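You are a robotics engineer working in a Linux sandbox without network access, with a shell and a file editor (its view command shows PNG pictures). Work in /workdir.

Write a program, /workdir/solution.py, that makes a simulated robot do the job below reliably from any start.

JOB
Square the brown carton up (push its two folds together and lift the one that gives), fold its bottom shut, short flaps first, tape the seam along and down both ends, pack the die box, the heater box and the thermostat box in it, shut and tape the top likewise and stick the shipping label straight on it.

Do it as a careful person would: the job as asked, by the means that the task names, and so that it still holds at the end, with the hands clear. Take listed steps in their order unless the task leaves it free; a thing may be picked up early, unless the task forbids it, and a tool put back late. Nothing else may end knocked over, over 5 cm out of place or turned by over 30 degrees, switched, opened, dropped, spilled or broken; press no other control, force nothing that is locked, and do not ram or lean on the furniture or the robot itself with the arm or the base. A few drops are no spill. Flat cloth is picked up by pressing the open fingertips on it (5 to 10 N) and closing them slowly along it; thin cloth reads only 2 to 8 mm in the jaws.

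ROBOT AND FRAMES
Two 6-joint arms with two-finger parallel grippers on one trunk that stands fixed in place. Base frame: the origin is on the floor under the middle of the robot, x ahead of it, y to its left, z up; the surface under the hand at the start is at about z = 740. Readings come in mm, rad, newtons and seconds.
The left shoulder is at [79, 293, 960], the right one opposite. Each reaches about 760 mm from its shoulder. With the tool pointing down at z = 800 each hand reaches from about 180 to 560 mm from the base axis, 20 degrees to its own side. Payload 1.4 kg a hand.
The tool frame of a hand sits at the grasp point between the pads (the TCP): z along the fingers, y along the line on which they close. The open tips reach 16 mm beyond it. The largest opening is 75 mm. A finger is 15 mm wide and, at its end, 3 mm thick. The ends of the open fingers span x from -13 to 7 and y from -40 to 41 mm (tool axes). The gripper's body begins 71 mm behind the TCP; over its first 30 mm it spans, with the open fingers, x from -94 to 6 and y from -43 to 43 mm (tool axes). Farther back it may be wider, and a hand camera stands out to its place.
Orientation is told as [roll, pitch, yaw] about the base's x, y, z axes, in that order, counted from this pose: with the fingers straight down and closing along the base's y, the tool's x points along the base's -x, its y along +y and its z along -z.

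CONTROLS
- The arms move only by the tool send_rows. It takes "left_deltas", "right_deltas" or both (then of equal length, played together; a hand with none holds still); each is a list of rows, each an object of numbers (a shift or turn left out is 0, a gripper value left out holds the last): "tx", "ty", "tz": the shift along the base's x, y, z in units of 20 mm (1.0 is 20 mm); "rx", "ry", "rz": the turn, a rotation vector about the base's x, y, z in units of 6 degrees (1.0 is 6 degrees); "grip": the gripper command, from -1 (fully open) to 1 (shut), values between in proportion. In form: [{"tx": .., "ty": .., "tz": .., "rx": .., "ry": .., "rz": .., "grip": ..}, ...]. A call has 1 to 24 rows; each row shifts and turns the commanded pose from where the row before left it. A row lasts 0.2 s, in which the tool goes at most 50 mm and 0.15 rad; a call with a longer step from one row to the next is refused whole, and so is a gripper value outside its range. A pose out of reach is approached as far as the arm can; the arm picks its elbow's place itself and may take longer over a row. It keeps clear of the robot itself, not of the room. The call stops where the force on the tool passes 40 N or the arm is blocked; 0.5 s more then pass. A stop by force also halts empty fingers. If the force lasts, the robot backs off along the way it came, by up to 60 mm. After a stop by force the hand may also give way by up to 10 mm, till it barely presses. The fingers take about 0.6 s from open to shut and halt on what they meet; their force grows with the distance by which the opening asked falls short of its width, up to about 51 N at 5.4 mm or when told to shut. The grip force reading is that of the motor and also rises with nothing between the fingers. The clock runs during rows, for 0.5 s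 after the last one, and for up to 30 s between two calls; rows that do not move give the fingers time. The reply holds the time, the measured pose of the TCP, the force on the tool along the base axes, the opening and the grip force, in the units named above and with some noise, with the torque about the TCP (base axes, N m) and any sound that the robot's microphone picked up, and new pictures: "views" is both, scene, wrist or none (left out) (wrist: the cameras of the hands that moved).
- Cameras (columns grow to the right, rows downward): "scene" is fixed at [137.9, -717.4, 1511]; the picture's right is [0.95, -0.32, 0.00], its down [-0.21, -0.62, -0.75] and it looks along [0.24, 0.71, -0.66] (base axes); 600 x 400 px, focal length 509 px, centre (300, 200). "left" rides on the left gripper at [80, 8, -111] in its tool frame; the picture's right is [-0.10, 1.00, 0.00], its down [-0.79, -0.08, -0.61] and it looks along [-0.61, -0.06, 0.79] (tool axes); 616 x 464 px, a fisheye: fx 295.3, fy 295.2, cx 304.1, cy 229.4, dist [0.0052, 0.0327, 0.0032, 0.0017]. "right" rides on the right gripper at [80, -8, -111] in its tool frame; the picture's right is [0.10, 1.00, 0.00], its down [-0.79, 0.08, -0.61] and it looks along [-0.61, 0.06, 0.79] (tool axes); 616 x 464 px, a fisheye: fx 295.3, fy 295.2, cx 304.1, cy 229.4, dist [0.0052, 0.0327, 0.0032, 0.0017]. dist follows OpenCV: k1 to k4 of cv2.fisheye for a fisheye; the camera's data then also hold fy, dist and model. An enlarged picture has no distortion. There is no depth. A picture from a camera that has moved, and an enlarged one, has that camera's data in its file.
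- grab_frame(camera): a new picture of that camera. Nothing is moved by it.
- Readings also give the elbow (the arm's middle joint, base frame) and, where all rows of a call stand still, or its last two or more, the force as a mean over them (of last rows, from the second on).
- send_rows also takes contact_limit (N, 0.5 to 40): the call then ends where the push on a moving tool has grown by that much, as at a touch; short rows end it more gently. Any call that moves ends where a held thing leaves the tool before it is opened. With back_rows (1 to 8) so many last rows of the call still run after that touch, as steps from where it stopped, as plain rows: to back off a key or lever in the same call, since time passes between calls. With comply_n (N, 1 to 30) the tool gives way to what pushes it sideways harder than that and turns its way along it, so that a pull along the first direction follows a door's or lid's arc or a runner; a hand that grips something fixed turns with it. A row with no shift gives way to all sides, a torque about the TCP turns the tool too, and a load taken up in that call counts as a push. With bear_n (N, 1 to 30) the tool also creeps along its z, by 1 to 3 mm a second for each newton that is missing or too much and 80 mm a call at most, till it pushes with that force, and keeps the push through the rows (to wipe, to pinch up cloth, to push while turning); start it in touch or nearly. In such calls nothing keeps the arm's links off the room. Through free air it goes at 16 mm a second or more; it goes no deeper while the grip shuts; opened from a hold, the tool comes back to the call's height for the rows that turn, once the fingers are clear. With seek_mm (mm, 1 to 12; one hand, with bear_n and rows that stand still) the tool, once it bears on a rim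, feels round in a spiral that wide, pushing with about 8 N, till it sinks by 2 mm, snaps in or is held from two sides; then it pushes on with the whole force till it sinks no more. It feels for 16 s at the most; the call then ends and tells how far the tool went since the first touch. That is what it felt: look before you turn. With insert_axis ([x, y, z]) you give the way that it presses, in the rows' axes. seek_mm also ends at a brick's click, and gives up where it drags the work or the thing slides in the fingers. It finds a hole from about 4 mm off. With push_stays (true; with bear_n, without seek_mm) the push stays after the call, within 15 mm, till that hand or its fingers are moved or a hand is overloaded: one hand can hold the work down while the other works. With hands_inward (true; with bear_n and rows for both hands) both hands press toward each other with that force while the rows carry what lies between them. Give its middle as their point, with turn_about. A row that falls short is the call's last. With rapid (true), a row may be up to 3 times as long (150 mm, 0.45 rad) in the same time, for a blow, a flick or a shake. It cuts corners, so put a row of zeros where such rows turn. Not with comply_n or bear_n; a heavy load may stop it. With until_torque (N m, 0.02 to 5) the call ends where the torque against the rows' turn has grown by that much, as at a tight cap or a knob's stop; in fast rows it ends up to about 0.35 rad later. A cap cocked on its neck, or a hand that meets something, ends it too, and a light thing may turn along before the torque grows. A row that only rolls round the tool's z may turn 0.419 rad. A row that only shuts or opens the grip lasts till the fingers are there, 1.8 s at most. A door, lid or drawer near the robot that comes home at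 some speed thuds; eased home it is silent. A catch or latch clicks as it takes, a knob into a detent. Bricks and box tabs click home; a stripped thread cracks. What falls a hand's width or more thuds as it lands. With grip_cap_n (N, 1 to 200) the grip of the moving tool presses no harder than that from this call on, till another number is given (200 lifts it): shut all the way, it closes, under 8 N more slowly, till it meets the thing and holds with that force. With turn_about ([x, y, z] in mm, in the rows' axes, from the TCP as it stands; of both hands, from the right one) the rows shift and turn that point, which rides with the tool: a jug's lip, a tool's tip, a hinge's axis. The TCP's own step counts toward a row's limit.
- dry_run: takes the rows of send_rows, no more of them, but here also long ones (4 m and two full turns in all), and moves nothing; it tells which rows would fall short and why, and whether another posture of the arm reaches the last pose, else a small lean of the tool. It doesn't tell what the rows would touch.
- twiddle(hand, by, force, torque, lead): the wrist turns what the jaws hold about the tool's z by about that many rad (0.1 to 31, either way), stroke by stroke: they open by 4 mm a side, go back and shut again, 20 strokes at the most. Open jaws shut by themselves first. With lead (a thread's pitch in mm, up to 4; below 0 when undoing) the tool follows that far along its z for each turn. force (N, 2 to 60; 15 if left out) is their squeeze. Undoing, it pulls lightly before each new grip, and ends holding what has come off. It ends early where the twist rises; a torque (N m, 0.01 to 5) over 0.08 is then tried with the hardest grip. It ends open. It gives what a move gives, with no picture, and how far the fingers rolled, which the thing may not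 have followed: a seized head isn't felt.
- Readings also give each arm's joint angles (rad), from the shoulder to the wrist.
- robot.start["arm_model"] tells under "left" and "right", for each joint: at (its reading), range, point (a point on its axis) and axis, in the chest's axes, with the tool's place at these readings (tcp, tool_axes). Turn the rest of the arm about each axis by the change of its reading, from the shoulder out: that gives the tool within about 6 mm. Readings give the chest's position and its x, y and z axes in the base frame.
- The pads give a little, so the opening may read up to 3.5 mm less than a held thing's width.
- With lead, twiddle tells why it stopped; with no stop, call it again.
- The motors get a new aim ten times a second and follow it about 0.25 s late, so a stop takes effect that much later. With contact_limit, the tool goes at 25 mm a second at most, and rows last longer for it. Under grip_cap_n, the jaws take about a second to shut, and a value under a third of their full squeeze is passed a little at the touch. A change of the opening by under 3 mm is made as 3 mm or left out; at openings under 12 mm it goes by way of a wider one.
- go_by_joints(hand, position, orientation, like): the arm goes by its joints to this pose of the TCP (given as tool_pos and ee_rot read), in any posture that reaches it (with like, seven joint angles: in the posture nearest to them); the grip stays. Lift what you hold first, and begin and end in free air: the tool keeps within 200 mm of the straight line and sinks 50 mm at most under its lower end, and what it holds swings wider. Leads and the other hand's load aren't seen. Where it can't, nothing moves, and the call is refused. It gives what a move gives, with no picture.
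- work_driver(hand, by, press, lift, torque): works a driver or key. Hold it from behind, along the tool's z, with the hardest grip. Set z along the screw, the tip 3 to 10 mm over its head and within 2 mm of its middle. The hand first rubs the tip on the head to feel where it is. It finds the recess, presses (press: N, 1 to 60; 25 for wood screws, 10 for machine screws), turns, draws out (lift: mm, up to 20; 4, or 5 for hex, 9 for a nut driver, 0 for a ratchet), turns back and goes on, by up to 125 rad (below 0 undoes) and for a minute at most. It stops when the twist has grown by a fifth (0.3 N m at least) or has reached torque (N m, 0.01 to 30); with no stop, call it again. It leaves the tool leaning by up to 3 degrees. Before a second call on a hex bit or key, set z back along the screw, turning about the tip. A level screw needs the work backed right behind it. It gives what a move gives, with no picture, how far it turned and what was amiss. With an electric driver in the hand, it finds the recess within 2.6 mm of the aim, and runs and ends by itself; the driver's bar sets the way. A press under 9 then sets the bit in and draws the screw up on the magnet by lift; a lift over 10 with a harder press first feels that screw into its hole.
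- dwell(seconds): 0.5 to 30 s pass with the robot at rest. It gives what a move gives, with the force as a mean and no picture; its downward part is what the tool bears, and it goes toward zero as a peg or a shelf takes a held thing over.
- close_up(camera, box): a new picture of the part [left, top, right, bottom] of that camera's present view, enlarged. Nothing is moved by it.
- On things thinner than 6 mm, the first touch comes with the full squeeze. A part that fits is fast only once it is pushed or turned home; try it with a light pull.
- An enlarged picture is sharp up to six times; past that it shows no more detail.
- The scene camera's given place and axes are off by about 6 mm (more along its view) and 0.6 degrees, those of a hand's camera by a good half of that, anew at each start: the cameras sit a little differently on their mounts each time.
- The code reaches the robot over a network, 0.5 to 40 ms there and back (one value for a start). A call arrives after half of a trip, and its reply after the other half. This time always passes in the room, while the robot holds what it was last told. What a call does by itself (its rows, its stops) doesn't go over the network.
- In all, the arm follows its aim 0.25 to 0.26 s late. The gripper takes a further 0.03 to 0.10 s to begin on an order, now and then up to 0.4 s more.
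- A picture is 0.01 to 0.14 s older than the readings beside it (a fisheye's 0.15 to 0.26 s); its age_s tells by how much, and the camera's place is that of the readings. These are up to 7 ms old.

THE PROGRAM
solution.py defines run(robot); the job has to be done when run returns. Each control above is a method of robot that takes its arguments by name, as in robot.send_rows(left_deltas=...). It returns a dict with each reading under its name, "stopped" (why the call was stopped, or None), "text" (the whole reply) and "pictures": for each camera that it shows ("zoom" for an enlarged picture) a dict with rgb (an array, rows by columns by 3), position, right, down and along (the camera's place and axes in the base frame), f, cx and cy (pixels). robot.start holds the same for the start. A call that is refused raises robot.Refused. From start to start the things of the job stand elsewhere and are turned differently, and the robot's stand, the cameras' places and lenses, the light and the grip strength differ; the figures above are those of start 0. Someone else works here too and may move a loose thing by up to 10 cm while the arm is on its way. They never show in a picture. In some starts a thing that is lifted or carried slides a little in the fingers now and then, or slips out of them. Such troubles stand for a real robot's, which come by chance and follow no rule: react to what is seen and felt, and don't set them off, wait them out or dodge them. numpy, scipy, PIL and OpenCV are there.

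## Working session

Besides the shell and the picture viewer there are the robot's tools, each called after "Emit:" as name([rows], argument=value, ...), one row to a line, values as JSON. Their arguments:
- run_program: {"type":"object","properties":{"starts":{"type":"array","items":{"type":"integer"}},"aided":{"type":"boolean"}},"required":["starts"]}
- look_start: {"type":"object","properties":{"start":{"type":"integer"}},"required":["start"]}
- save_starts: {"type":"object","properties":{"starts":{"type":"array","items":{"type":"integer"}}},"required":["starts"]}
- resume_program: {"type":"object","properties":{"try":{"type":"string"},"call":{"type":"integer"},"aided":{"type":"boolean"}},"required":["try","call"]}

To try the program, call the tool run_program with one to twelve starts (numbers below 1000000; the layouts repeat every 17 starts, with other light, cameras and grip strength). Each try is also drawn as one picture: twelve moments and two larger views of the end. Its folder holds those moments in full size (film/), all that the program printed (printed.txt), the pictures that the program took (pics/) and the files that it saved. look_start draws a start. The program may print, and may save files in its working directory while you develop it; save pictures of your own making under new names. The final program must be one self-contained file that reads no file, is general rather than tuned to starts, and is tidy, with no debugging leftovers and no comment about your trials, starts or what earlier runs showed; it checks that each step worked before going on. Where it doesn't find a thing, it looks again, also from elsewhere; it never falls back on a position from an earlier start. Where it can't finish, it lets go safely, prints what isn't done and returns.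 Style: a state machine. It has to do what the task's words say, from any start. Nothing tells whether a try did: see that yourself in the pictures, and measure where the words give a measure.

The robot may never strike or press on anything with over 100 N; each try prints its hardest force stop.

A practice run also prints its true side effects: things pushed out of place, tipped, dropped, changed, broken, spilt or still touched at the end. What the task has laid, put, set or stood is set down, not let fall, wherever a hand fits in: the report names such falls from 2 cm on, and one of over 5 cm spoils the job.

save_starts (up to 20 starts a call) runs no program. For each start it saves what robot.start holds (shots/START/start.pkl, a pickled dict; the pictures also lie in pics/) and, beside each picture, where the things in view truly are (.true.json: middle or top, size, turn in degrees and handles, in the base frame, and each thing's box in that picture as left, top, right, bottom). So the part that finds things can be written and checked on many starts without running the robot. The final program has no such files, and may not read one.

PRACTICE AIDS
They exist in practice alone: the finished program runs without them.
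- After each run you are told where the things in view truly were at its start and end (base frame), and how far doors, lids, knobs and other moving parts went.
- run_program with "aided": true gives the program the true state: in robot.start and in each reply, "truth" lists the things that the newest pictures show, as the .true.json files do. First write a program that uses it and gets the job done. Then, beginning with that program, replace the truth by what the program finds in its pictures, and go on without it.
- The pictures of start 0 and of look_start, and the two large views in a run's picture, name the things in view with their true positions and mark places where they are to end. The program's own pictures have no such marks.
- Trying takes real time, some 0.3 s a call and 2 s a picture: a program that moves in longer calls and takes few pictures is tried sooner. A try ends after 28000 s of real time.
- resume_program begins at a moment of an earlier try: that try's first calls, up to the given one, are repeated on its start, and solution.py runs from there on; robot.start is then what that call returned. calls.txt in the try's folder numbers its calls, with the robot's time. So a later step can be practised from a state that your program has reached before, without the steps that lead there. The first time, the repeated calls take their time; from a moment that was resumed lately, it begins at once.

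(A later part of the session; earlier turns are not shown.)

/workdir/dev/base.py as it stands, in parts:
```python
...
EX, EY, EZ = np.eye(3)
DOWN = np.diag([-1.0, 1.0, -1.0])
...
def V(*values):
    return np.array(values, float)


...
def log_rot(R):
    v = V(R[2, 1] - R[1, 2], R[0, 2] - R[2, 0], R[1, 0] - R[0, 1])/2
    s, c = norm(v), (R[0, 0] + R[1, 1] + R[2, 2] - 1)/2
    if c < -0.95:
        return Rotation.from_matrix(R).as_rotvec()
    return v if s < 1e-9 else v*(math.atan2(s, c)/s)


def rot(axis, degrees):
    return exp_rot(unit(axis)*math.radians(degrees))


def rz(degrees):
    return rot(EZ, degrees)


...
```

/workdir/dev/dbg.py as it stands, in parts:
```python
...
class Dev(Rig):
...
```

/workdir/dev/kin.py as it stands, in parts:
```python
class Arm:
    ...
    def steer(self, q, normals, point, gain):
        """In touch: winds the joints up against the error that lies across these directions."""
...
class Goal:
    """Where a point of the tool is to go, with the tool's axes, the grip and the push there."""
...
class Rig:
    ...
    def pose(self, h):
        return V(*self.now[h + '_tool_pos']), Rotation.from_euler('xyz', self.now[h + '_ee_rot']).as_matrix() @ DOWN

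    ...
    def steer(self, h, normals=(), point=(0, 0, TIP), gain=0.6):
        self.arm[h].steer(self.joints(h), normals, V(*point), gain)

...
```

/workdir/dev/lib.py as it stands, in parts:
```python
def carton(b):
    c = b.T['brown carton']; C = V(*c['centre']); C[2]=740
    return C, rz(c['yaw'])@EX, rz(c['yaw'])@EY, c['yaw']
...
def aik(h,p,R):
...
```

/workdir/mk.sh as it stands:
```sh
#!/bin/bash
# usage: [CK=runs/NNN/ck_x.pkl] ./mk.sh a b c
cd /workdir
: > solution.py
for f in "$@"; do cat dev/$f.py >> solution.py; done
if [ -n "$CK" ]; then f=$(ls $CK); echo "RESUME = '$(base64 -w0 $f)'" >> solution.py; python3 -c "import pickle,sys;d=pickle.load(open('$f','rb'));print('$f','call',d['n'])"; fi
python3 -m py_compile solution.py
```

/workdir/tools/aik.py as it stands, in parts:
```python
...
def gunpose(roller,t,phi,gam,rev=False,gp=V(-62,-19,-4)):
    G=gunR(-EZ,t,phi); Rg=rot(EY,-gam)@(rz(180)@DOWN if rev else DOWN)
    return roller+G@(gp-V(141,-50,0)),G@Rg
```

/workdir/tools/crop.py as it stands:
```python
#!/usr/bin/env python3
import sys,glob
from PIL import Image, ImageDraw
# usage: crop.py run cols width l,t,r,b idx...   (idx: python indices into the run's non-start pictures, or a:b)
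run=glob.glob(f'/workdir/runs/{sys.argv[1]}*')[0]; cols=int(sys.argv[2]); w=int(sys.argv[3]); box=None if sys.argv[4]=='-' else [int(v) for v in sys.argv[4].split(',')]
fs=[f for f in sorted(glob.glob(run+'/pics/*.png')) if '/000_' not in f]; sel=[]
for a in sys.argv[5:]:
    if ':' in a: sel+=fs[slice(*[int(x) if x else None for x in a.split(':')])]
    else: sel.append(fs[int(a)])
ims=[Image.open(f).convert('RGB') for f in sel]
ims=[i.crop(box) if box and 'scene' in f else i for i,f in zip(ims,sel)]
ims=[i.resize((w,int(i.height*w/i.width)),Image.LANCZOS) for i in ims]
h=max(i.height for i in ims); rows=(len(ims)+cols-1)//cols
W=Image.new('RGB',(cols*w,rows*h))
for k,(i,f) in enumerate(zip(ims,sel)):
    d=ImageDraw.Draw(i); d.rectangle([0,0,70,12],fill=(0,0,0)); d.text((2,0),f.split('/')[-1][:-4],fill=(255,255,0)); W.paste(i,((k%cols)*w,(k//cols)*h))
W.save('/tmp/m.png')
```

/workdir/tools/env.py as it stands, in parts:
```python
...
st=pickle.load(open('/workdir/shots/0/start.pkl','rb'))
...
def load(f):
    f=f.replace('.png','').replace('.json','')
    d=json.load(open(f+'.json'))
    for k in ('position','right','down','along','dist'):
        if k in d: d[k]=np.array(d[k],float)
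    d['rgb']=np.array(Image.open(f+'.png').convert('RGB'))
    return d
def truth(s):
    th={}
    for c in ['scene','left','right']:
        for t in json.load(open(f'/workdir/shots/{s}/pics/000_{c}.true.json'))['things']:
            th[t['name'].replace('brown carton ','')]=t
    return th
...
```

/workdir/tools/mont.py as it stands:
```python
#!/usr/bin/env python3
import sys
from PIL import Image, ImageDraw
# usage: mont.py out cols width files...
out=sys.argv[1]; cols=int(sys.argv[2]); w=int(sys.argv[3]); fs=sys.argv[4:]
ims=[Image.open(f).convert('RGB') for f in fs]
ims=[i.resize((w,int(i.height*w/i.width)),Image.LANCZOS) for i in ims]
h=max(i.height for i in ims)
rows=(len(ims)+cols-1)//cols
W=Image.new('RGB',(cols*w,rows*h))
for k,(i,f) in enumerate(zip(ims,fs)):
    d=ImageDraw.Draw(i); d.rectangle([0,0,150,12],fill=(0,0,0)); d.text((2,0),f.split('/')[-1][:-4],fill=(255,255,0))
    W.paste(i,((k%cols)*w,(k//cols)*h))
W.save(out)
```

Emit:
resume_program(try="047_start7", call=299, aided=true)

```text
start 7: the program ran to its end; ended at 379 s after 46 calls; force stops 0; side effects: sc carton back bottom is still touched; sc carton front bottom is still touched; sc gun is still touched; picture: runs/049_start7/film.png
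truly, at the start (base frame, mm): brown carton middle [395.0, -84.0, 742.0], turned -103.0 degrees; die box middle [309.0, 111.0, 760.0], turned -2.0 degrees; brown carton inside top [351.0, -74.0, 813.0], turned -103.0 degrees; heater box middle [246.0, 216.0, 758.0], turned -96.0 degrees; thermostat box middle [367.0, 236.0, 759.0], turned -125.0 degrees; shipping label middle [493.0, 194.0, 815.0], turned -114.0 degrees; label feeder middle [517.0, 184.0, 777.0], turned -114.0 degrees; brown carton left bottom flap middle [321.0, -36.0, 748.0], turned to 0.0 degrees (shut 90.0, open 0.0); brown carton front bottom flap middle [310.0, -65.0, 742.0], turned to 0.0 degrees (shut 90.0, open 0.0); brown carton left wall middle [401.0, -55.0, 748.0], turned to 2.0 degrees (shut 90.0, open 0.0); brown carton back bottom flap middle [280.0, -201.0, 751.0], turned to 0.0 degrees (shut 90.0, open 0.0); brown carton back wall middle [364.0, -220.0, 751.0], turned to 178.0 degrees (shut 90.0, open 0.0); brown carton left top flap middle [482.0, -73.0, 748.0], turned to 0.0 degrees (shut 90.0, open 0.0); brown carton front top flap middle [479.0, -103.0, 742.0], turned to 0.0 degrees (shut 90.0, open 0.0); brown carton back top flap middle [448.0, -239.0, 751.0], turned to 0.0 degrees (shut 90.0, open 0.0); leaflet middle [675.0, -159.0, 873.0], turned -77.0 degrees
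truly, at the end (base frame, mm): brown carton middle [377.0, -178.0, 861.0], turned -24.0 degrees; die box middle [309.0, 111.0, 760.0], turned -2.0 degrees; heater box middle [246.0, 216.0, 758.0], turned -96.0 degrees; thermostat box middle [367.0, 236.0, 759.0], turned -125.0 degrees; shipping label middle [493.0, 194.0, 815.0], turned -114.0 degrees; brown carton left bottom flap middle [349.0, -88.0, 908.0], turned to 90.0 degrees (shut 90.0, open 0.0); brown carton front bottom flap middle [392.0, -146.0, 912.0], turned to 90.3 degrees (shut 90.0, open 0.0); brown carton left wall middle [317.0, -72.0, 861.0], turned to 87.2 degrees (shut 90.0, open 0.0); brown carton back bottom flap middle [428.0, -83.0, 912.0], turned to 90.3 degrees (shut 90.0, open 0.0); red tape gun middle [508.0, -156.0, 1116.0], turned -73.0 degrees; brown carton back wall middle [442.0, -50.0, 861.0], turned to 92.8 degrees (shut 90.0, open 0.0); brown carton right bottom flap middle [471.0, -140.0, 908.0], turned to 90.0 degrees (shut 90.0, open 0.0); brown carton left top flap middle [317.0, -72.0, 779.0], turned to 0.0 degrees (shut 90.0, open 0.0); brown carton right wall middle [502.0, -156.0, 861.0], turned to 87.2 degrees (shut 90.0, open 0.0); brown carton front top flap middle [377.0, -178.0, 775.0], turned to 1.6 degrees (shut 90.0, open 0.0); brown carton back top flap middle [442.0, -51.0, 775.0], turned to 0.4 degrees (shut 90.0, open 0.0)
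truly, parts that move: brown carton left bottom flap turns from 90 (shut) to 0 (open) degrees: 0 at the start, 0 to 90 on the way, 90 at the end; brown carton front bottom flap turns from 90 (shut) to 0 (open) degrees: 0 at the start, 0 to 90.3 on the way, 90.3 at the end; brown carton left wall turns from 90 (shut) to 0 (open) degrees: 2 at the start, 2 to 87.2 on the way, 87.2 at the end; brown carton back bottom flap turns from 90 (shut) to 0 (open) degrees: 0 at the start, 0 to 90.3 on the way, 90.3 at the end; brown carton back wall turns from 90 (shut) to 0 (open) degrees: 178 at the start, 92.8 to 178 on the way, 92.8 at the end; brown carton left top flap turns from 90 (shut) to 0 (open) degrees: 0 at the start, 0 to 0 on the way, 0 at the end; brown carton front top flap turns from 90 (shut) to 0 (open) degrees: 0 at the start, 0 to 1.6 on the way, 1.6 at the end; brown carton back top flap turns from 90 (shut) to 0 (open) degrees: 0 at the start, 0 to 1.9 on the way, 0.4 at the end
2.3  -24.4] rot [-0.1 -0.6 -0.7] F [-1. -2. -6.]
[316] want -116 -40 -15 roller [-118.9    2.8  -35.4] rot [-0.1 -0.5 -0.7] F [ 4. -1. -3.] true [-114.     2.8  -38. ] carton [-0.9 -0.7]
[318] want -116 -40 -15 roller [-117.4    2.9  -39.2] rot [-0.1 -0.2 -0.6] F [ 5. -2. -2.]
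[319] want -116 -28 -15 roller [-117.1    2.3  -27.3] rot [ 0.1 -0.2 -0.6] F [-1. -1. -6.]
[320] want -116 -40 -15 roller [-117.5    2.4  -40.1] rot [ 0.2 -0.1 -0.6] F [ 4. -1. -1.] true [-115.9    1.7  -42.1] carton [-0.9 -0.7]
[322] want -116 -40 -15 roller [-116.     2.5  -41.5] rot [ 0.2  0.1 -0.5] F [ 6. -2. -1.]
[323] TEXT ['heard: rip']
[323] want -116 -28 -15 roller [-114.8    2.2  -28.4] rot [ 0.1  0.1 -0.4] F [ 1. -2. -6.]
[324] TEXT ['heard: rip']
[324] want -116 -40 -15 roller [-115.1    2.   -39.4] rot [ 0.3  0.2 -0.3] F [ 7. -1. -1.] true [-116.1    2.9  -41.1] carton [-1.1 -1.2]
[329] want -130 -40 10 roller [-118.7    0.9  -56.6] rot [-1.  -1.2 -1.4] F [ 2. -1. -4.]
[330] IK MISS 10
[330] want -116 -40 10 roller [-116.9    5.4  -48.6] rot [-1.5 -2.  -0.4] F [ 6. -1. -3.]
[331] IK MISS 13
[331] want -116 -28 10 roller [-117.2    6.4  -45.2] rot [-1.7 -2.5 -0.6] F [ 6. -2. -1.]
[332] IK MISS 10
[332] want -116 -40 10 roller [-117.3    6.1  -36.5] rot [-2.  -3.3 -0.3] F [ 2. -1. -4.] true [-267.     2.6  -27.3] carton [-1.3 -1.6]
[334] IK MISS 10
[334] want -116 -40 10 roller [-115.6    3.9  -55.3] rot [-0.7 -1.5 -0.3] F [ 6. -3. -4.]
[335] IK MISS 13
[335] want -116 -28 10 roller [-115.8    4.5  -49.7] rot [-0.9 -1.9 -0.6] F [ 8. -2. -2.]
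[336] IK MISS 10
[336] want -116 -40 10 roller [-115.6    3.7  -47.8] rot [-0.9 -2.1 -0.5] F [ 0. -1. -6.] true [-267.2   10.   -41.1] carton [-1.3 -1.6]
[338] IK MISS 10
[338] want -116 -40 10 roller [-113.1    3.2  -46.5] rot [-0.9 -1.8 -0.4] F [ 7. -2. -3.]
[339] IK MISS 13
[339] want -116 -28 10 roller [-111.8    3.2  -46.2] rot [-0.8 -1.6 -0.8] F [ 2. -2. -7.]
[340] IK MISS 10
[340] want -116 -40 10 roller [-111.8    3.7  -42.5] rot [-1.  -1.9 -0.8] F [ 1. -1. -6.] true [-266.6    8.4  -35.1] carton [-1.3 -1.6]
[342] TEXT ['heard: rip']
[342] IK MISS 23
[342] want -116 0 10 roller [-112.7    5.5  -26.7] rot [-1.9 -3.2 -1.3] F [ 5. -2. -4.]
[343] IK MISS 40
[343] want -130 20 10 roller [-122.     9.1   -7. ] rot [-4.2 -5.3 -1.9] F [-1.  0. -6.]
[344] TEXT ['heard: snap']
[344] IK MISS 29
[344] want -60 80 0 roller [-61.5   6.4  62.1] rot [-1.3 -0.8 -0.3] F [ 3. -0. -2.] true [-83.   53.7  64.7] carton [-0.8 -1.8]
== CK up call 345
```

```bash
cd /workdir; head -22 runs/049_start7/printed.txt; python3 tools/crop.py 049 3 400 - :; ls runs/049_start7/pics/*.png
```

```text
[301] want -140 40 -15 roller [-130.9  -10.9   26.7] rot [ 2.   1.9 -1.2] F [-5.  1. -8.]
[302] want -140 40 -15 roller [-137.3   -0.2   38. ] rot [0.3 0.6 0.1] F [-3.  1. -6.]
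[303] want -140 -40 -15 roller [-137.    -1.7  -47.9] rot [0.9 1.2 0.3] F [ 4.  1. -2.]
[304] want -130 -40 -15 roller [-129.1    3.9  -37.4] rot [-0.4  0.   0.1] F [ 4.  0. -1.] true [-123.9    2.3  -39.9] carton [0. 0.]
[307] want -130 -40 -15 roller [-129.3    2.7  -41.9] rot [ 0.  -0.  -0.2] F [ 1. -0. -3.]
[311] over t=340 | l [363.7 -91.9 952.6] e[-0.1 -0.2 -1.4] r0.3 F[ 2. -2. -0.] g69.5
[313] firm t=343 | l [360.1 -88.3 916.1] e[-3.7  3.3  0.1] r1.5 F[-2. -0. 16.] g69.5
[314] want -116 -40 -15 roller [-118.6    2.3  -39.7] rot [-0.1 -0.4 -0.5] F [ 4. -1. -2.]
[315] want -116 -28 -15 roller [-118.3    2.3  -24.4] rot [-0.1 -0.6 -0.7] F [-1. -2. -6.]
[316] want -116 -40 -15 roller [-118.9    2.8  -35.4] rot [-0.1 -0.5 -0.7] F [ 4. -1. -3.] true [-114.     2.8  -38. ] carton [-0.9 -0.7]
[318] want -116 -40 -15 roller [-117.4    2.9  -39.2] rot [-0.1 -0.2 -0.6] F [ 5. -2. -2.]
[319] want -116 -28 -15 roller [-117.1    2.3  -27.3] rot [ 0.1 -0.2 -0.6] F [-1. -1. -6.]
[320] want -116 -40 -15 roller [-117.5    2.4  -40.1] rot [ 0.2 -0.1 -0.6] F [ 4. -1. -1.] true [-115.9    1.7  -42.1] carton [-0.9 -0.7]
[322] want -116 -40 -15 roller [-116.     2.5  -41.5] rot [ 0.2  0.1 -0.5] F [ 6. -2. -1.]
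[323] TEXT ['heard: rip']
[323] want -116 -28 -15 roller [-114.8    2.2  -28.4] rot [ 0.1  0.1 -0.4] F [ 1. -2. -6.]
[324] TEXT ['heard: rip']
[324] want -116 -40 -15 roller [-115.1    2.   -39.4] rot [ 0.3  0.2 -0.3] F [ 7. -1. -1.] true [-116.1    2.9  -41.1] carton [-1.1 -1.2]
[329] want -130 -40 10 roller [-118.7    0.9  -56.6] rot [-1.  -1.2 -1.4] F [ 2. -1. -4.]
[330] IK MISS 10
[330] want -116 -40 10 roller [-116.9    5.4  -48.6] rot [-1.5 -2.  -0.4] F [ 6. -1. -3.]
[331] IK MISS 13
runs/049_start7/pics/351_zoom.png
runs/049_start7/pics/352_scene.png
runs/049_start7/pics/357_scene.png
runs/049_start7/pics/358_zoom.png
runs/049_start7/pics/369_zoom.png
runs/049_start7/pics/374_zoom.png
runs/049_start7/pics/378_zoom.png
runs/049_start7/pics/386_zoom.png
runs/049_start7/pics/390_zoom.png
runs/049_start7/pics/395_zoom.png
runs/049_start7/pics/399_zoom.png
```

View /tmp/m.png

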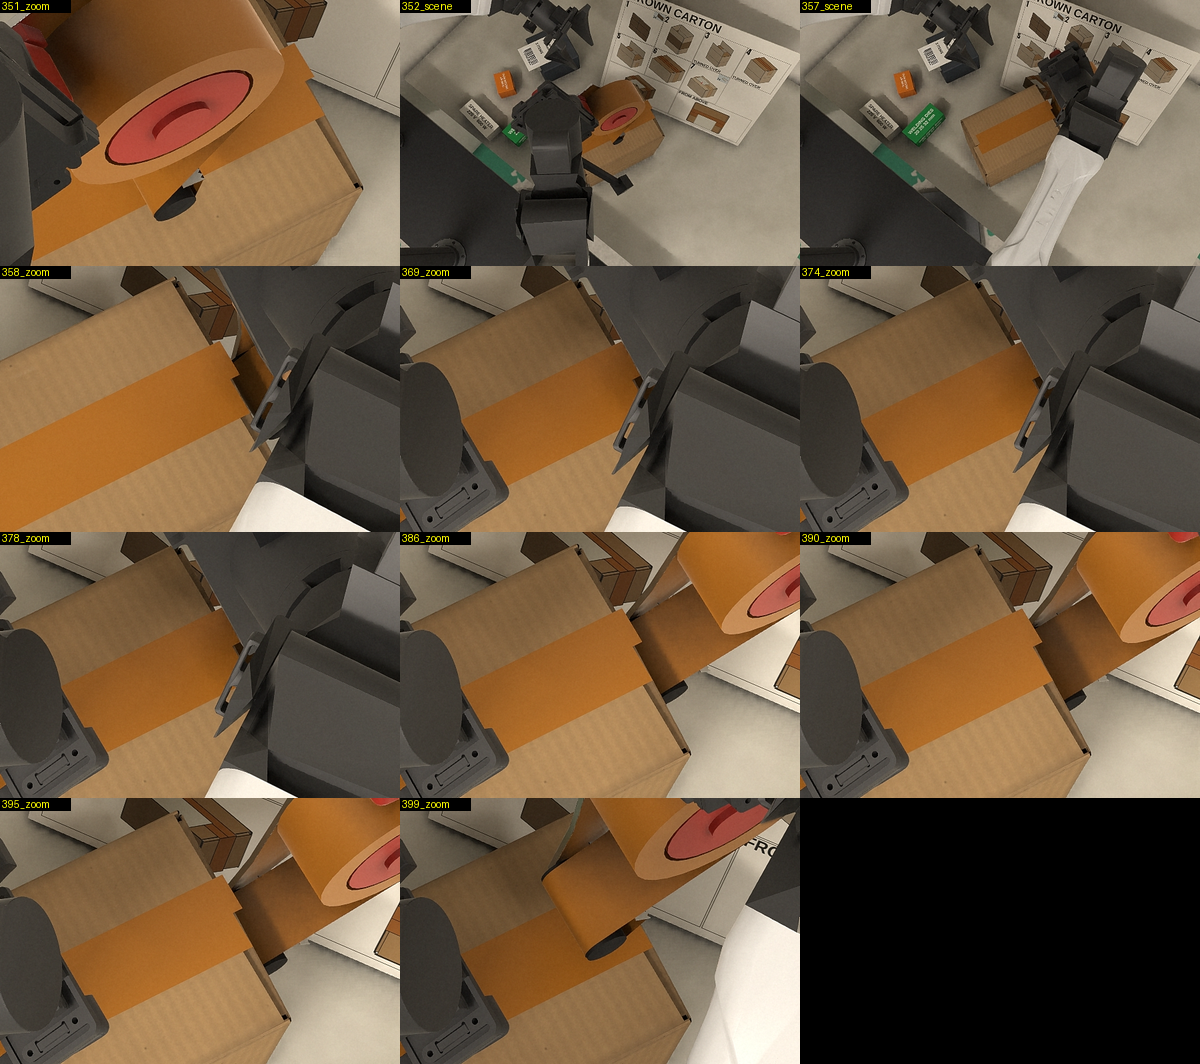

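```bash
cd /workdir
cat > dev/e26.py <<'EOF'
def run(robot):
    b=Dev(robot); h='right'
    p0,R0=b.pose(h); first=True
    for y in (-100,-30,40,110):
      for z in (900,980,1060,1140):
        R=rz(35)@rot(EY,-70)@DOWN
        W=V(290,y,z); p=W+166.35*R[:,2]+44*R[:,0]
        s=np.concatenate([(p-p0)/20,np.degrees(log_rot(R@R0.T))/6])
        rows=[dict(zip(('tx','ty','tz','rx','ry','rz'),map(float,s)))]+[{'tx':-0.5}]*23
        r=robot.dry_run(right_deltas=rows)
        print(y,z,aik(h,p,R)[1].round(),aik(h,p-200*EX,R)[1].round(),r['text'][:420].replace('\n',' | '))
EOF
./mk.sh base kin cam dbg lib e26
```

```text
(no output)
```

Emit:
run_program(starts=[7], aided=true)

```text
start 7: the program ran to its end; ended at 0 s after 16 calls; force stops 0; side effects: none; picture: runs/050_start7/film.png
truly, at the start (base frame, mm): brown carton middle [395.0, -84.0, 742.0], turned -103.0 degrees; die box middle [309.0, 111.0, 760.0], turned -2.0 degrees; brown carton inside top [351.0, -74.0, 813.0], turned -103.0 degrees; heater box middle [246.0, 216.0, 758.0], turned -96.0 degrees; thermostat box middle [367.0, 236.0, 759.0], turned -125.0 degrees; shipping label middle [493.0, 194.0, 815.0], turned -114.0 degrees; label feeder middle [517.0, 184.0, 777.0], turned -114.0 degrees; brown carton left bottom flap middle [321.0, -36.0, 748.0], turned to 0.0 degrees (shut 90.0, open 0.0); brown carton front bottom flap middle [310.0, -65.0, 742.0], turned to 0.0 degrees (shut 90.0, open 0.0); brown carton left wall middle [401.0, -55.0, 748.0], turned to 2.0 degrees (shut 90.0, open 0.0); brown carton back bottom flap middle [280.0, -201.0, 751.0], turned to 0.0 degrees (shut 90.0, open 0.0); brown carton back wall middle [364.0, -220.0, 751.0], turned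 to 178.0 degrees (shut 90.0, open 0.0); brown carton left top flap middle [482.0, -73.0, 748.0], turned to 0.0 degrees (shut 90.0, open 0.0); brown carton front top flap middle [479.0, -103.0, 742.0], turned to 0.0 degrees (shut 90.0, open 0.0); brown carton back top flap middle [448.0, -239.0, 751.0], turned to 0.0 degrees (shut 90.0, open 0.0); leaflet middle [675.0, -159.0, 873.0], turned -77.0 degrees
truly, at the end (base frame, mm): brown carton middle [395.0, -84.0, 742.0], turned -103.0 degrees; die box middle [309.0, 111.0, 760.0], turned -2.0 degrees; brown carton inside top [351.0, -74.0, 813.0], turned -103.0 degrees; heater box middle [246.0, 216.0, 758.0], turned -96.0 degrees; thermostat box middle [367.0, 236.0, 759.0], turned -125.0 degrees; shipping label middle [493.0, 194.0, 815.0], turned -114.0 degrees; label feeder middle [517.0, 184.0, 777.0], turned -114.0 degrees; brown carton left bottom flap middle [321.0, -36.0, 748.0], turned to 0.0 degrees (shut 90.0, open 0.0); brown carton front bottom flap middle [310.0, -65.0, 742.0], turned to 0.0 degrees (shut 90.0, open 0.0); brown carton left wall middle [401.0, -55.0, 748.0], turned to 2.0 degrees (shut 90.0, open 0.0); brown carton back bottom flap middle [280.0, -201.0, 751.0], turned to 0.0 degrees (shut 90.0, open 0.0); brown carton back wall middle [364.0, -220.0, 751.0], turned to 178.0 degrees (shut 90.0, open 0.0); brown carton left top flap middle [482.0, -73.0, 748.0], turned to 0.0 degrees (shut 90.0, open 0.0); brown carton front top flap middle [479.0, -103.0, 742.0], turned to 0.0 degrees (shut 90.0, open 0.0); brown carton back top flap middle [448.0, -239.0, 751.0], turned to 0.0 degrees (shut 90.0, open 0.0); leaflet middle [675.0, -159.0, 873.0], turned -77.0 degrees
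truly, parts that move: brown carton left bottom flap turns from 90 (shut) to 0 (open) degrees: 0 at the start, 0 to 0 on the way, 0 at the end; brown carton front bottom flap turns from 90 (shut) to 0 (open) degrees: 0 at the start, 0 to 0 on the way, 0 at the end; brown carton left wall turns from 90 (shut) to 0 (open) degrees: 2 at the start, 2 to 2 on the way, 2 at the end; brown carton back bottom flap turns from 90 (shut) to 0 (open) degrees: 0 at the start, 0 to 0 on the way, 0 at the end; brown carton back wall turns from 90 (shut) to 0 (open) degrees: 178 at the start, 178 to 178 on the way, 178 at the end; brown carton left top flap turns from 90 (shut) to 0 (open) degrees: 0 at the start, 0 to 0 on the way, 0 at the end; brown carton front top flap turns from 90 (shut) to 0 (open) degrees: 0 at the start, 0 to 0 on the way, 0 at the end; brown carton back top flap turns from 90 (shut) to 0 (open) degrees: 0 at the start, 0 to 0 on the way, 0 at the end
r posture reaches the last pose from here)
-100 980 32.0 10.0 right hand would fall short: row 13, 14, 15, 16, 17, 18, 19, 20, 21, 22, 23, 24 (row 13: the arm would meet the robot's body; short by 9.0 mm and 0.0 rad; no clear posture reaches the last pose from here; it does with the tool turned by [-0.157, 0.209, 0.0] rad about the base axes)
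-100 1060 39.0 22.0 every row is in reach
-100 1140 52.0 38.0 every row is in reach
-30 900 27.0 24.0 right hand would fall short: row 15, 16, 17, 18, 19, 20, 21, 22, 23, 24 (row 15: the arm would meet the robot's body; short by 9.0 mm and 0.0 rad; no clear posture reaches the last pose from here)
-30 980 44.0 26.0 right hand would fall short: row 13, 14, 15, 16, 17, 18, 19, 20, 21, 22, 23, 24 (row 13: the arm would meet the robot's body; short by 9.0 mm and 0.0 rad; no clear posture reaches the last pose from here; it does with the tool turned by [-0.157, 0.209, 0.0] rad about the base axes)
-30 1060 51.0 34.0 every row is in reach
-30 1140 62.0 43.0 every row is in reach
40 900 37.0 36.0 right hand would fall short: row 15, 16, 17, 18, 19, 20, 21, 22, 23, 24 (row 15: the arm would meet the robot's body; short by 9.0 mm and 0.0 rad; no clear posture reaches the last pose from here)
40 980 51.0 42.0 right hand would fall short: row 13, 14, 15, 16, 17, 18, 19, 20, 21, 22, 23, 24 (row 13: the arm would meet the robot's body; short by 9.0 mm and 0.0 rad; no clear posture reaches the last pose from here; it does with the tool turned by [-0.157, 0.209, 0.0] rad about the base axes)
40 1060 65.0 42.0 every row is in reach
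40 1140 68.0 42.0 every row is in reach
110 900 48.0 41.0 right hand would fall short: row 15, 16, 17, 18, 19, 20, 21, 22, 23, 24 (row 15: the arm would meet the robot's body; short by 9.0 mm and 0.0 rad; no clear posture reaches the last pose from here)
110 980 60.0 41.0 right hand would fall short: row 4, 5, 6, 7, 8, 9, 10, 11, 12, 13, 14, 15, 16, 17, 18, 19, 20, 21, 22, 23, 24 (row 4: the arm would meet the other arm; short by 13.0 mm and 0.0 rad; no clear posture reaches the last pose from here; it does with the tool turned by [-0.157, 0.209, 0.0] rad about the base axes)
110 1060 63.0 41.0 every row is in reach
110 1140 50.0 41.0 right hand would fall short: row 1, 2, 3, 4, 5, 6, 19, 20, 21, 22, 23, 24 (row 1: the arm would meet the other arm; short by 51.0 mm and 0.227 rad; no clear posture reaches the last pose from here; it does with the tool turned by [0.07, 0.052, 0.244] rad about the base axes)
```

```bash
cd /workdir
cat > /tmp/a.py <<'EOF'
exec(open('/workdir/tools/env.py').read())
for s in range(17):
    T=truth(s); st=pickle.load(open(f'/workdir/shots/{s}/start.pkl','rb')); p=st['pictures']['scene']
    f=lambda n:(f"({T[n]['centre'][0]:.0f},{T[n]['centre'][1]:.0f}) {T[n]['yaw']:.0f}" if n in T else '-').ljust(16)
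    print(f'{s:2d}',*[f(n) for n in ('brown carton','red tape gun','leaflet','label feeder','die box','heater box','thermostat box')],np.round(p['position']),round(p['f']))
print(truth(7)['leaflet'], truth(7)['red tape gun'] if 'red tape gun' in truth(7) else '', truth(7)['shipping label'], truth(7)['inside'])
print(json.load(open('/workdir/shots/7/pics/000_scene.true.json')).keys())
EOF
python3 /tmp/a.py; python3 tools/mont.py /tmp/m.png 4 450 $(for s in 0 1 2 3 4 5 6 7 8 9 10 11 12 13 14 15 16; do echo shots/$s/pics/000_scene.png; done)
```

```text
 0 (304,-127) -30   (414,-441) 30    -                (542,121) -104   (359,264) -163   (245,66) -157    (384,99) -127    [ 138. -717. 1511.] 509
 1 -                -                -                (535,263) -96    (400,52) 10      (386,271) 19     (522,66) 10      [ 302. -322. 1733.] 550
 2 (430,-14) -98    (392,-423) 6     -                (486,319) -116   (592,103) -47    (343,170) -16    (296,374) -28    [ -454. -1155.  1730.] 550
 3 (361,-120) -126  (440,-452) -2    -                (519,151) -90    (385,81) -60     (283,313) -129   (363,203) -85    [ 113.   25. 1842.] 426
 4 (420,-60) -78    (432,-400) 32    -                (541,148) -75    (342,129) -169   (417,368) -17    (333,237) 17     [ 261. -210. 1770.] 517
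 5 (368,-143) -84   -                -                (488,185) -101   (306,45) 86      (242,207) 63     (463,58) -14     [ 138.  -55. 1791.] 494
 6 (443,-40) -69    -                -                (598,287) -53    (438,140) -147   (418,330) -87    (602,91) -126    [ 310. -277. 1707.] 550
 7 (395,-84) -103   -                (675,-159) -77   (517,184) -114   (309,111) -2     (246,216) -96    (367,236) -125   [ 187. -257. 1722.] 550
 8 (412,-149) -93   -                -                (613,185) -90    (450,51) 145     (411,180) 82     (645,18) 116     [ 169. -421. 2027.] 550
 9 (420,-150) -98   -                (692,-260) -84   (494,92) -101    (254,74) -20     (304,228) -44    (379,88) 90      [ -30.  -48. 2150.] 550
10 (368,-74) -63    (476,-448) 2     -                (536,176) -62    (282,146) -143   (409,325) 6      (402,158) -73    [  63. -831. 1720.] 550
11 -                (364,-466) 10    (729,-170) -90   (486,195) -90    (212,156) -121   (341,222) -165   (443,64) -47     [ -18.  -74. 1768.] 550
12 (390,-30) -90    -                -                (536,245) -90    (497,123) -1     (336,335) 151    (305,233) 179    [ 324. -678. 1433.] 541
13 (409,-108) -75   -                -                -                (382,92) -169    (477,218) 117    (521,88) -83     [ 298.  -70. 1830.] 427
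14 -                -                (686,-141) -91   (545,187) -103   (263,126) -93    (386,138) 60     (355,311) 38     [  28.  213. 2046.] 550
15 (337,-79) -123   -                -                -                (240,128) -69    (310,338) 105    (362,154) 119    [  86. -596. 1483.] 454
16 (350,-191) -90   -                -                (480,165) -82    (265,36) 179     (318,165) -80    (375,-19) -168   [ 200. -809. 1426.] 475
{'name': 'leaflet', 'centre': [675.0, -159.0, 873.0], 'size': [420.0, 193.0, 265.0], 'yaw': -77.0, 'tilt': 0, 'foot_top_z': [740.0, 1005.0], 'box': [99, 257, 346, 445]}  {'name': 'shipping label', 'centre': [493.0, 194.0, 815.0], 'size': [76.0, 114.0, 0.0], 'yaw': -114.0, 'tilt': 0, 'foot_top_z': [814.0, 816.0], 'box': [442, 250, 487, 290]} {'name': 'brown carton inside', 'top': [351.0, -74.0, 813.0], 'size': [188.0, 128.0], 'yaw': -103.0}
dict_keys(['time_s', 'things'])
```

View /tmp/m.png

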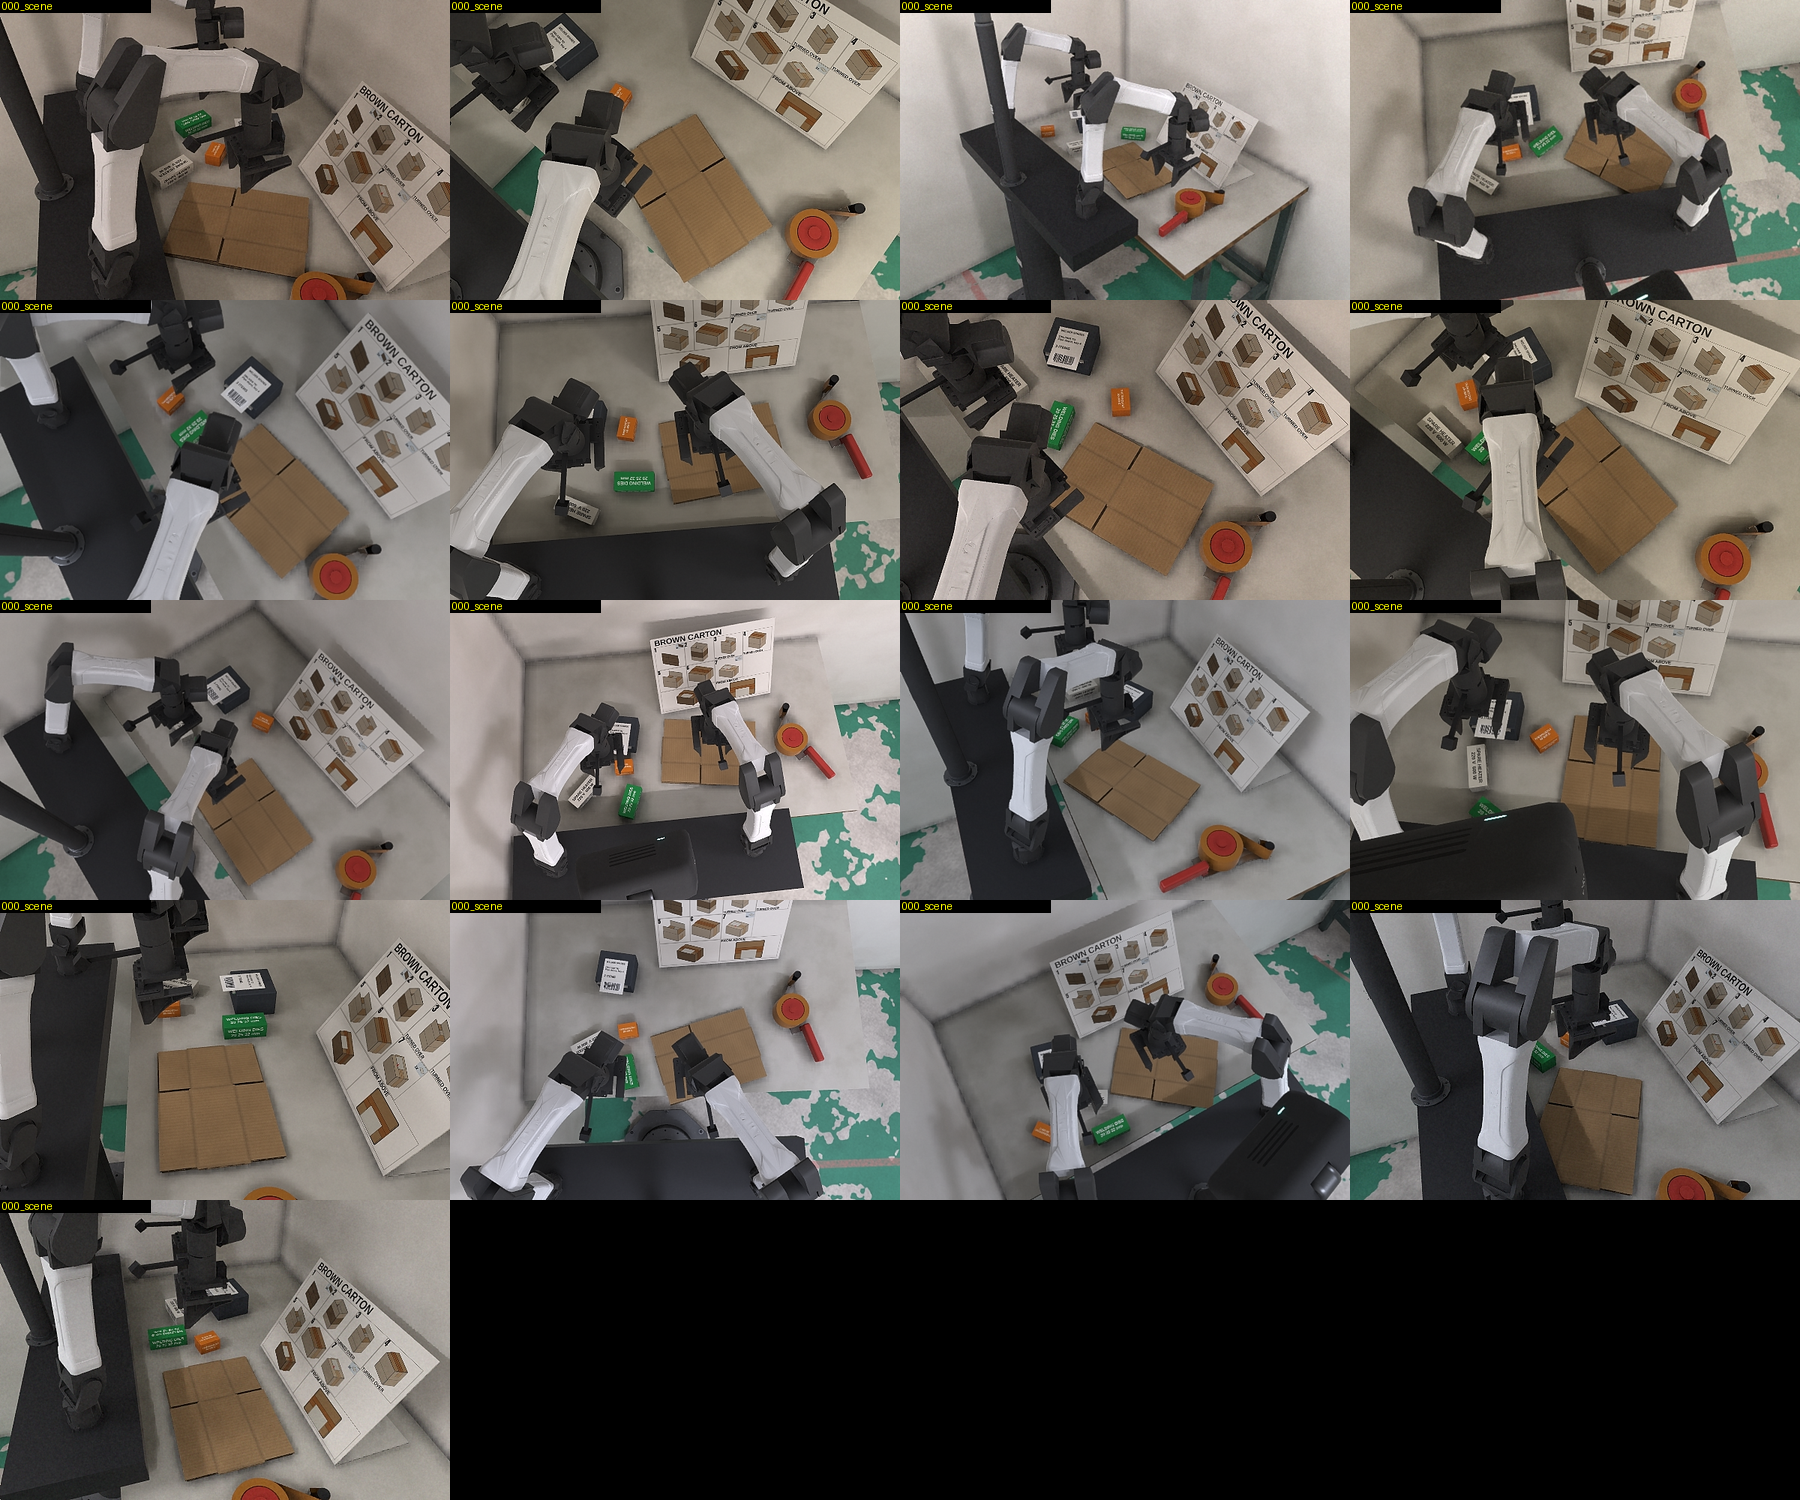

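```bash
cd /workdir; cat > /tmp/a.py <<'EOF'
exec(open('/workdir/tools/aik.py').read())
def marg(T,hd,gam,gu,a,z,phi,rev=True):
    t=rz(hd)@EX
    p,R=gunpose(T+a*t+z*EZ,t,phi,gam,rev,V(gu,-19,-4))
    q,m,W,el,w4=aik('right',p,R)
    body=max(W[0]-170,W[2]-1060)
    return min(m.min(),body/2+10),np.argmin(m) if m.min()<body/2+10 else 9
for gam in (-15,0,10,20,33,45):
  for (x,y) in ((380,-150),(420,-150),(380,-220),(420,-80),(460,-150)):
    o=f'gam {gam:3d} T {x},{y}: '
    for hd in (90,105,120,135,150,165,180):
        res=[]
        for zt in (914,846):
            T=V(x,y,zt)
            far=max((min(marg(T,hd,gam,-55,-116,z,ph)[0] for z in (-50,12)),ph) for ph in (-15,-25,-35))
            near=min(marg(T,hd,gam,-55,116,z,-56) for z in (-50,12))
            res.append((far[0],near[0],near[1]))
        o+=f'| {hd}: {min(r[0] for r in res):3.0f} {min(r[1] for r in res):3.0f}({min(res,key=lambda r:r[1])[2]}) '
    print(o)
EOF
python3 /tmp/a.py
```

```text
gam -15 T 380,-150: | 90: -21   2(3) | 105: -19  -6(3) | 120: -20 -23(9) | 135: -23 -37(9) | 150: -33 -73(3) | 165: -55 -124(1) | 180: -79 -51(3) 
gam -15 T 420,-150: | 90: -17   7(3) | 105: -15  -3(3) | 120: -15 -15(3) | 135: -17 -31(3) | 150: -25 -66(3) | 165: -46 -153(1) | 180: -69 -51(3) 
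gam -15 T 380,-220: | 90: -21  -7(3) | 105: -23 -18(3) | 120: -27 -33(3) | 135: -36 -65(3) | 150: -57 -128(1) | 165: -82 -57(3) | 180: -84 -44(3) 
gam -15 T 420,-80: | 90: -16  19(3) | 105: -13   8(3) | 120: -11  -3(3) | 135: -10 -17(9) | 150: -13 -34(3) | 165: -23 -69(3) | 180: -46 -114(3) 
gam -15 T 460,-150: | 90: -13  12(3) | 105: -11   1(3) | 120: -10 -12(3) | 135: -11 -27(3) | 150: -18 -54(3) | 165: -38 -99(3) | 180: -54 -52(3) 
gam   0 T 380,-150: | 90:  11  17(4) | 105:   8  -2(9) | 120:  14 -30(9) | 135:  24 -42(9) | 150:  23 -42(9) | 165:  11 -70(1) | 180: -67 -58(3) 
gam   0 T 420,-150: | 90:  17  22(4) | 105:  16  18(9) | 120:  23 -10(9) | 135:  27 -28(9) | 150:  25 -34(9) | 165:  12 -63(1) | 180: -73 -51(3) 
gam   0 T 380,-220: | 90:   3  19(3) | 105:   8  -2(9) | 120:  17 -30(9) | 135:  23 -42(9) | 150:  14 -49(1) | 165: -64 -63(3) | 180: -68 -48(3) 
gam   0 T 420,-80: | 90:  23  19(4) | 105:  20  18(9) | 120:  25 -10(9) | 135:  27 -28(9) | 150:  30 -34(9) | 165:  21 -30(9) | 180:   7 -26(1) 
gam   0 T 460,-150: | 90:  22  26(4) | 105:  24  22(3) | 120:  27  10(3) | 135:  29  -8(9) | 150:  26 -19(3) | 165:  12 -142(3) | 180: -82 -47(3) 
gam  10 T 380,-150: | 90:  19  11(4) | 105:  16  -0(9) | 120:  21 -31(9) | 135:  30 -34(9) | 150:  30 -34(9) | 165:  21 -34(9) | 180:   8 -66(3) 
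gam  10 T 420,-150: | 90:  25  14(4) | 105:  23  20(9) | 120:  29 -11(9) | 135:  38 -32(9) | 150:  34 -34(9) | 165:  21 -34(9) | 180:   8 -26(9) 
gam  10 T 380,-220: | 90:  12  13(4) | 105:  16  -0(9) | 120:  23 -31(9) | 135:  30 -34(9) | 150:  21 -34(9) | 165:   9 -34(9) | 180: -40 -51(3) 
gam  10 T 420,-80: | 90:  35 -20(2) | 105:  29  20(9) | 120:  31 -11(9) | 135:  39 -32(9) | 150:  40 -34(9) | 165:  33 -34(9) | 180:  17 -26(9) 
gam  10 T 460,-150: | 90:  32  18(4) | 105:  31  27(4) | 120:  38   9(9) | 135:  44 -12(9) | 150:  36 -22(9) | 165:  21 -20(9) | 180:   8  -6(2) 
gam  20 T 380,-150: | 90:  30 -32(2) | 105:  25   4(9) | 120:  30 -27(9) | 135:  37 -27(9) | 150:  37 -27(9) | 165:  31 -27(9) | 180:  20 -27(9) 
gam  20 T 420,-150: | 90:  35 -25(2) | 105:  32  17(4) | 120:  37 -10(9) | 135:  46 -27(9) | 150:  43 -27(9) | 165:  33 -27(9) | 180:  19 -43(1) 
gam  20 T 380,-220: | 90:  22  11(4) | 105:  25   4(9) | 120:  32 -27(9) | 135:  39 -27(9) | 150:  31 -27(9) | 165:  21 -27(9) | 180:  -6 -54(3) 
gam  20 T 420,-80: | 90:  41 -98(2) | 105:  39  13(2) | 120:  40 -10(9) | 135:  47 -27(9) | 150:  47 -27(9) | 165:  41 -27(9) | 180:  28 -27(9) 
gam  20 T 460,-150: | 90:  42 -27(2) | 105:  39  21(4) | 120:  45  10(9) | 135:  52 -15(9) | 150:  43 -27(9) | 165:  33 -27(9) | 180:  19 -16(9) 
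gam  33 T 380,-150: | 90:  42 -110(2) | 105:  39 -27(2) | 120:  42 -19(9) | 135:  49 -19(9) | 150:  50 -19(9) | 165:  45 -19(9) | 180:  36 -19(9) 
gam  33 T 420,-150: | 90:  47 -114(2) | 105:  45 -21(2) | 120:  50  -5(9) | 135:  57 -19(9) | 150:  52 -19(9) | 165:  44 -19(9) | 180:  35 -20(1) 
gam  33 T 380,-220: | 90:  35 -43(2) | 105:  38  14(9) | 120:  43 -19(9) | 135:  51 -19(9) | 150:  45 -19(9) | 165:  38 -19(9) | 180:  17 -53(3) 
gam  33 T 420,-80: | 90:  46 -182(2) | 105:  52 -89(2) | 120:  53  -5(9) | 135:  59 -19(9) | 150:  58 -19(9) | 165:  53 -19(9) | 180:  44 -19(9) 
gam  33 T 460,-150: | 90:  52 -118(2) | 105:  53 -18(2) | 120:  58  15(9) | 135:  60 -14(9) | 150:  57 -19(9) | 165:  48 -19(9) | 180:  35 -19(9) 
gam  45 T 380,-150: | 90:  29 -152(2) | 105:  38 -82(2) | 120:  48 -13(9) | 135:  50 -13(9) | 150:  52 -13(9) | 165:  51 -13(9) | 180:  42 -13(9) 
gam  45 T 420,-150: | 90:  31 -163(2) | 105:  41 -84(2) | 120:  51   3(3) | 135:  55 -13(9) | 150:  55 -13(9) | 165:  51 -13(9) | 180:  41 -13(9) 
gam  45 T 380,-220: | 90:  33 -90(2) | 105:  44 -33(3) | 120:  50 -13(9) | 135:  47 -13(9) | 150:  50 -13(9) | 165:  44 -13(9) | 180:  27 -46(3) 
gam  45 T 420,-80: | 90:  25 -226(2) | 105:  33 -149(2) | 120:  46 -60(2) | 135:  53 -13(9) | 150:  56 -13(9) | 165:  55 -13(9) | 180:  49 -13(9) 
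gam  45 T 460,-150: | 90:  31 -175(2) | 105:  43 -88(2) | 120:  52  15(3) | 135:  56 -10(9) | 150:  55 -13(9) | 165:  51 -13(9) | 180:  40 -13(9) 
```

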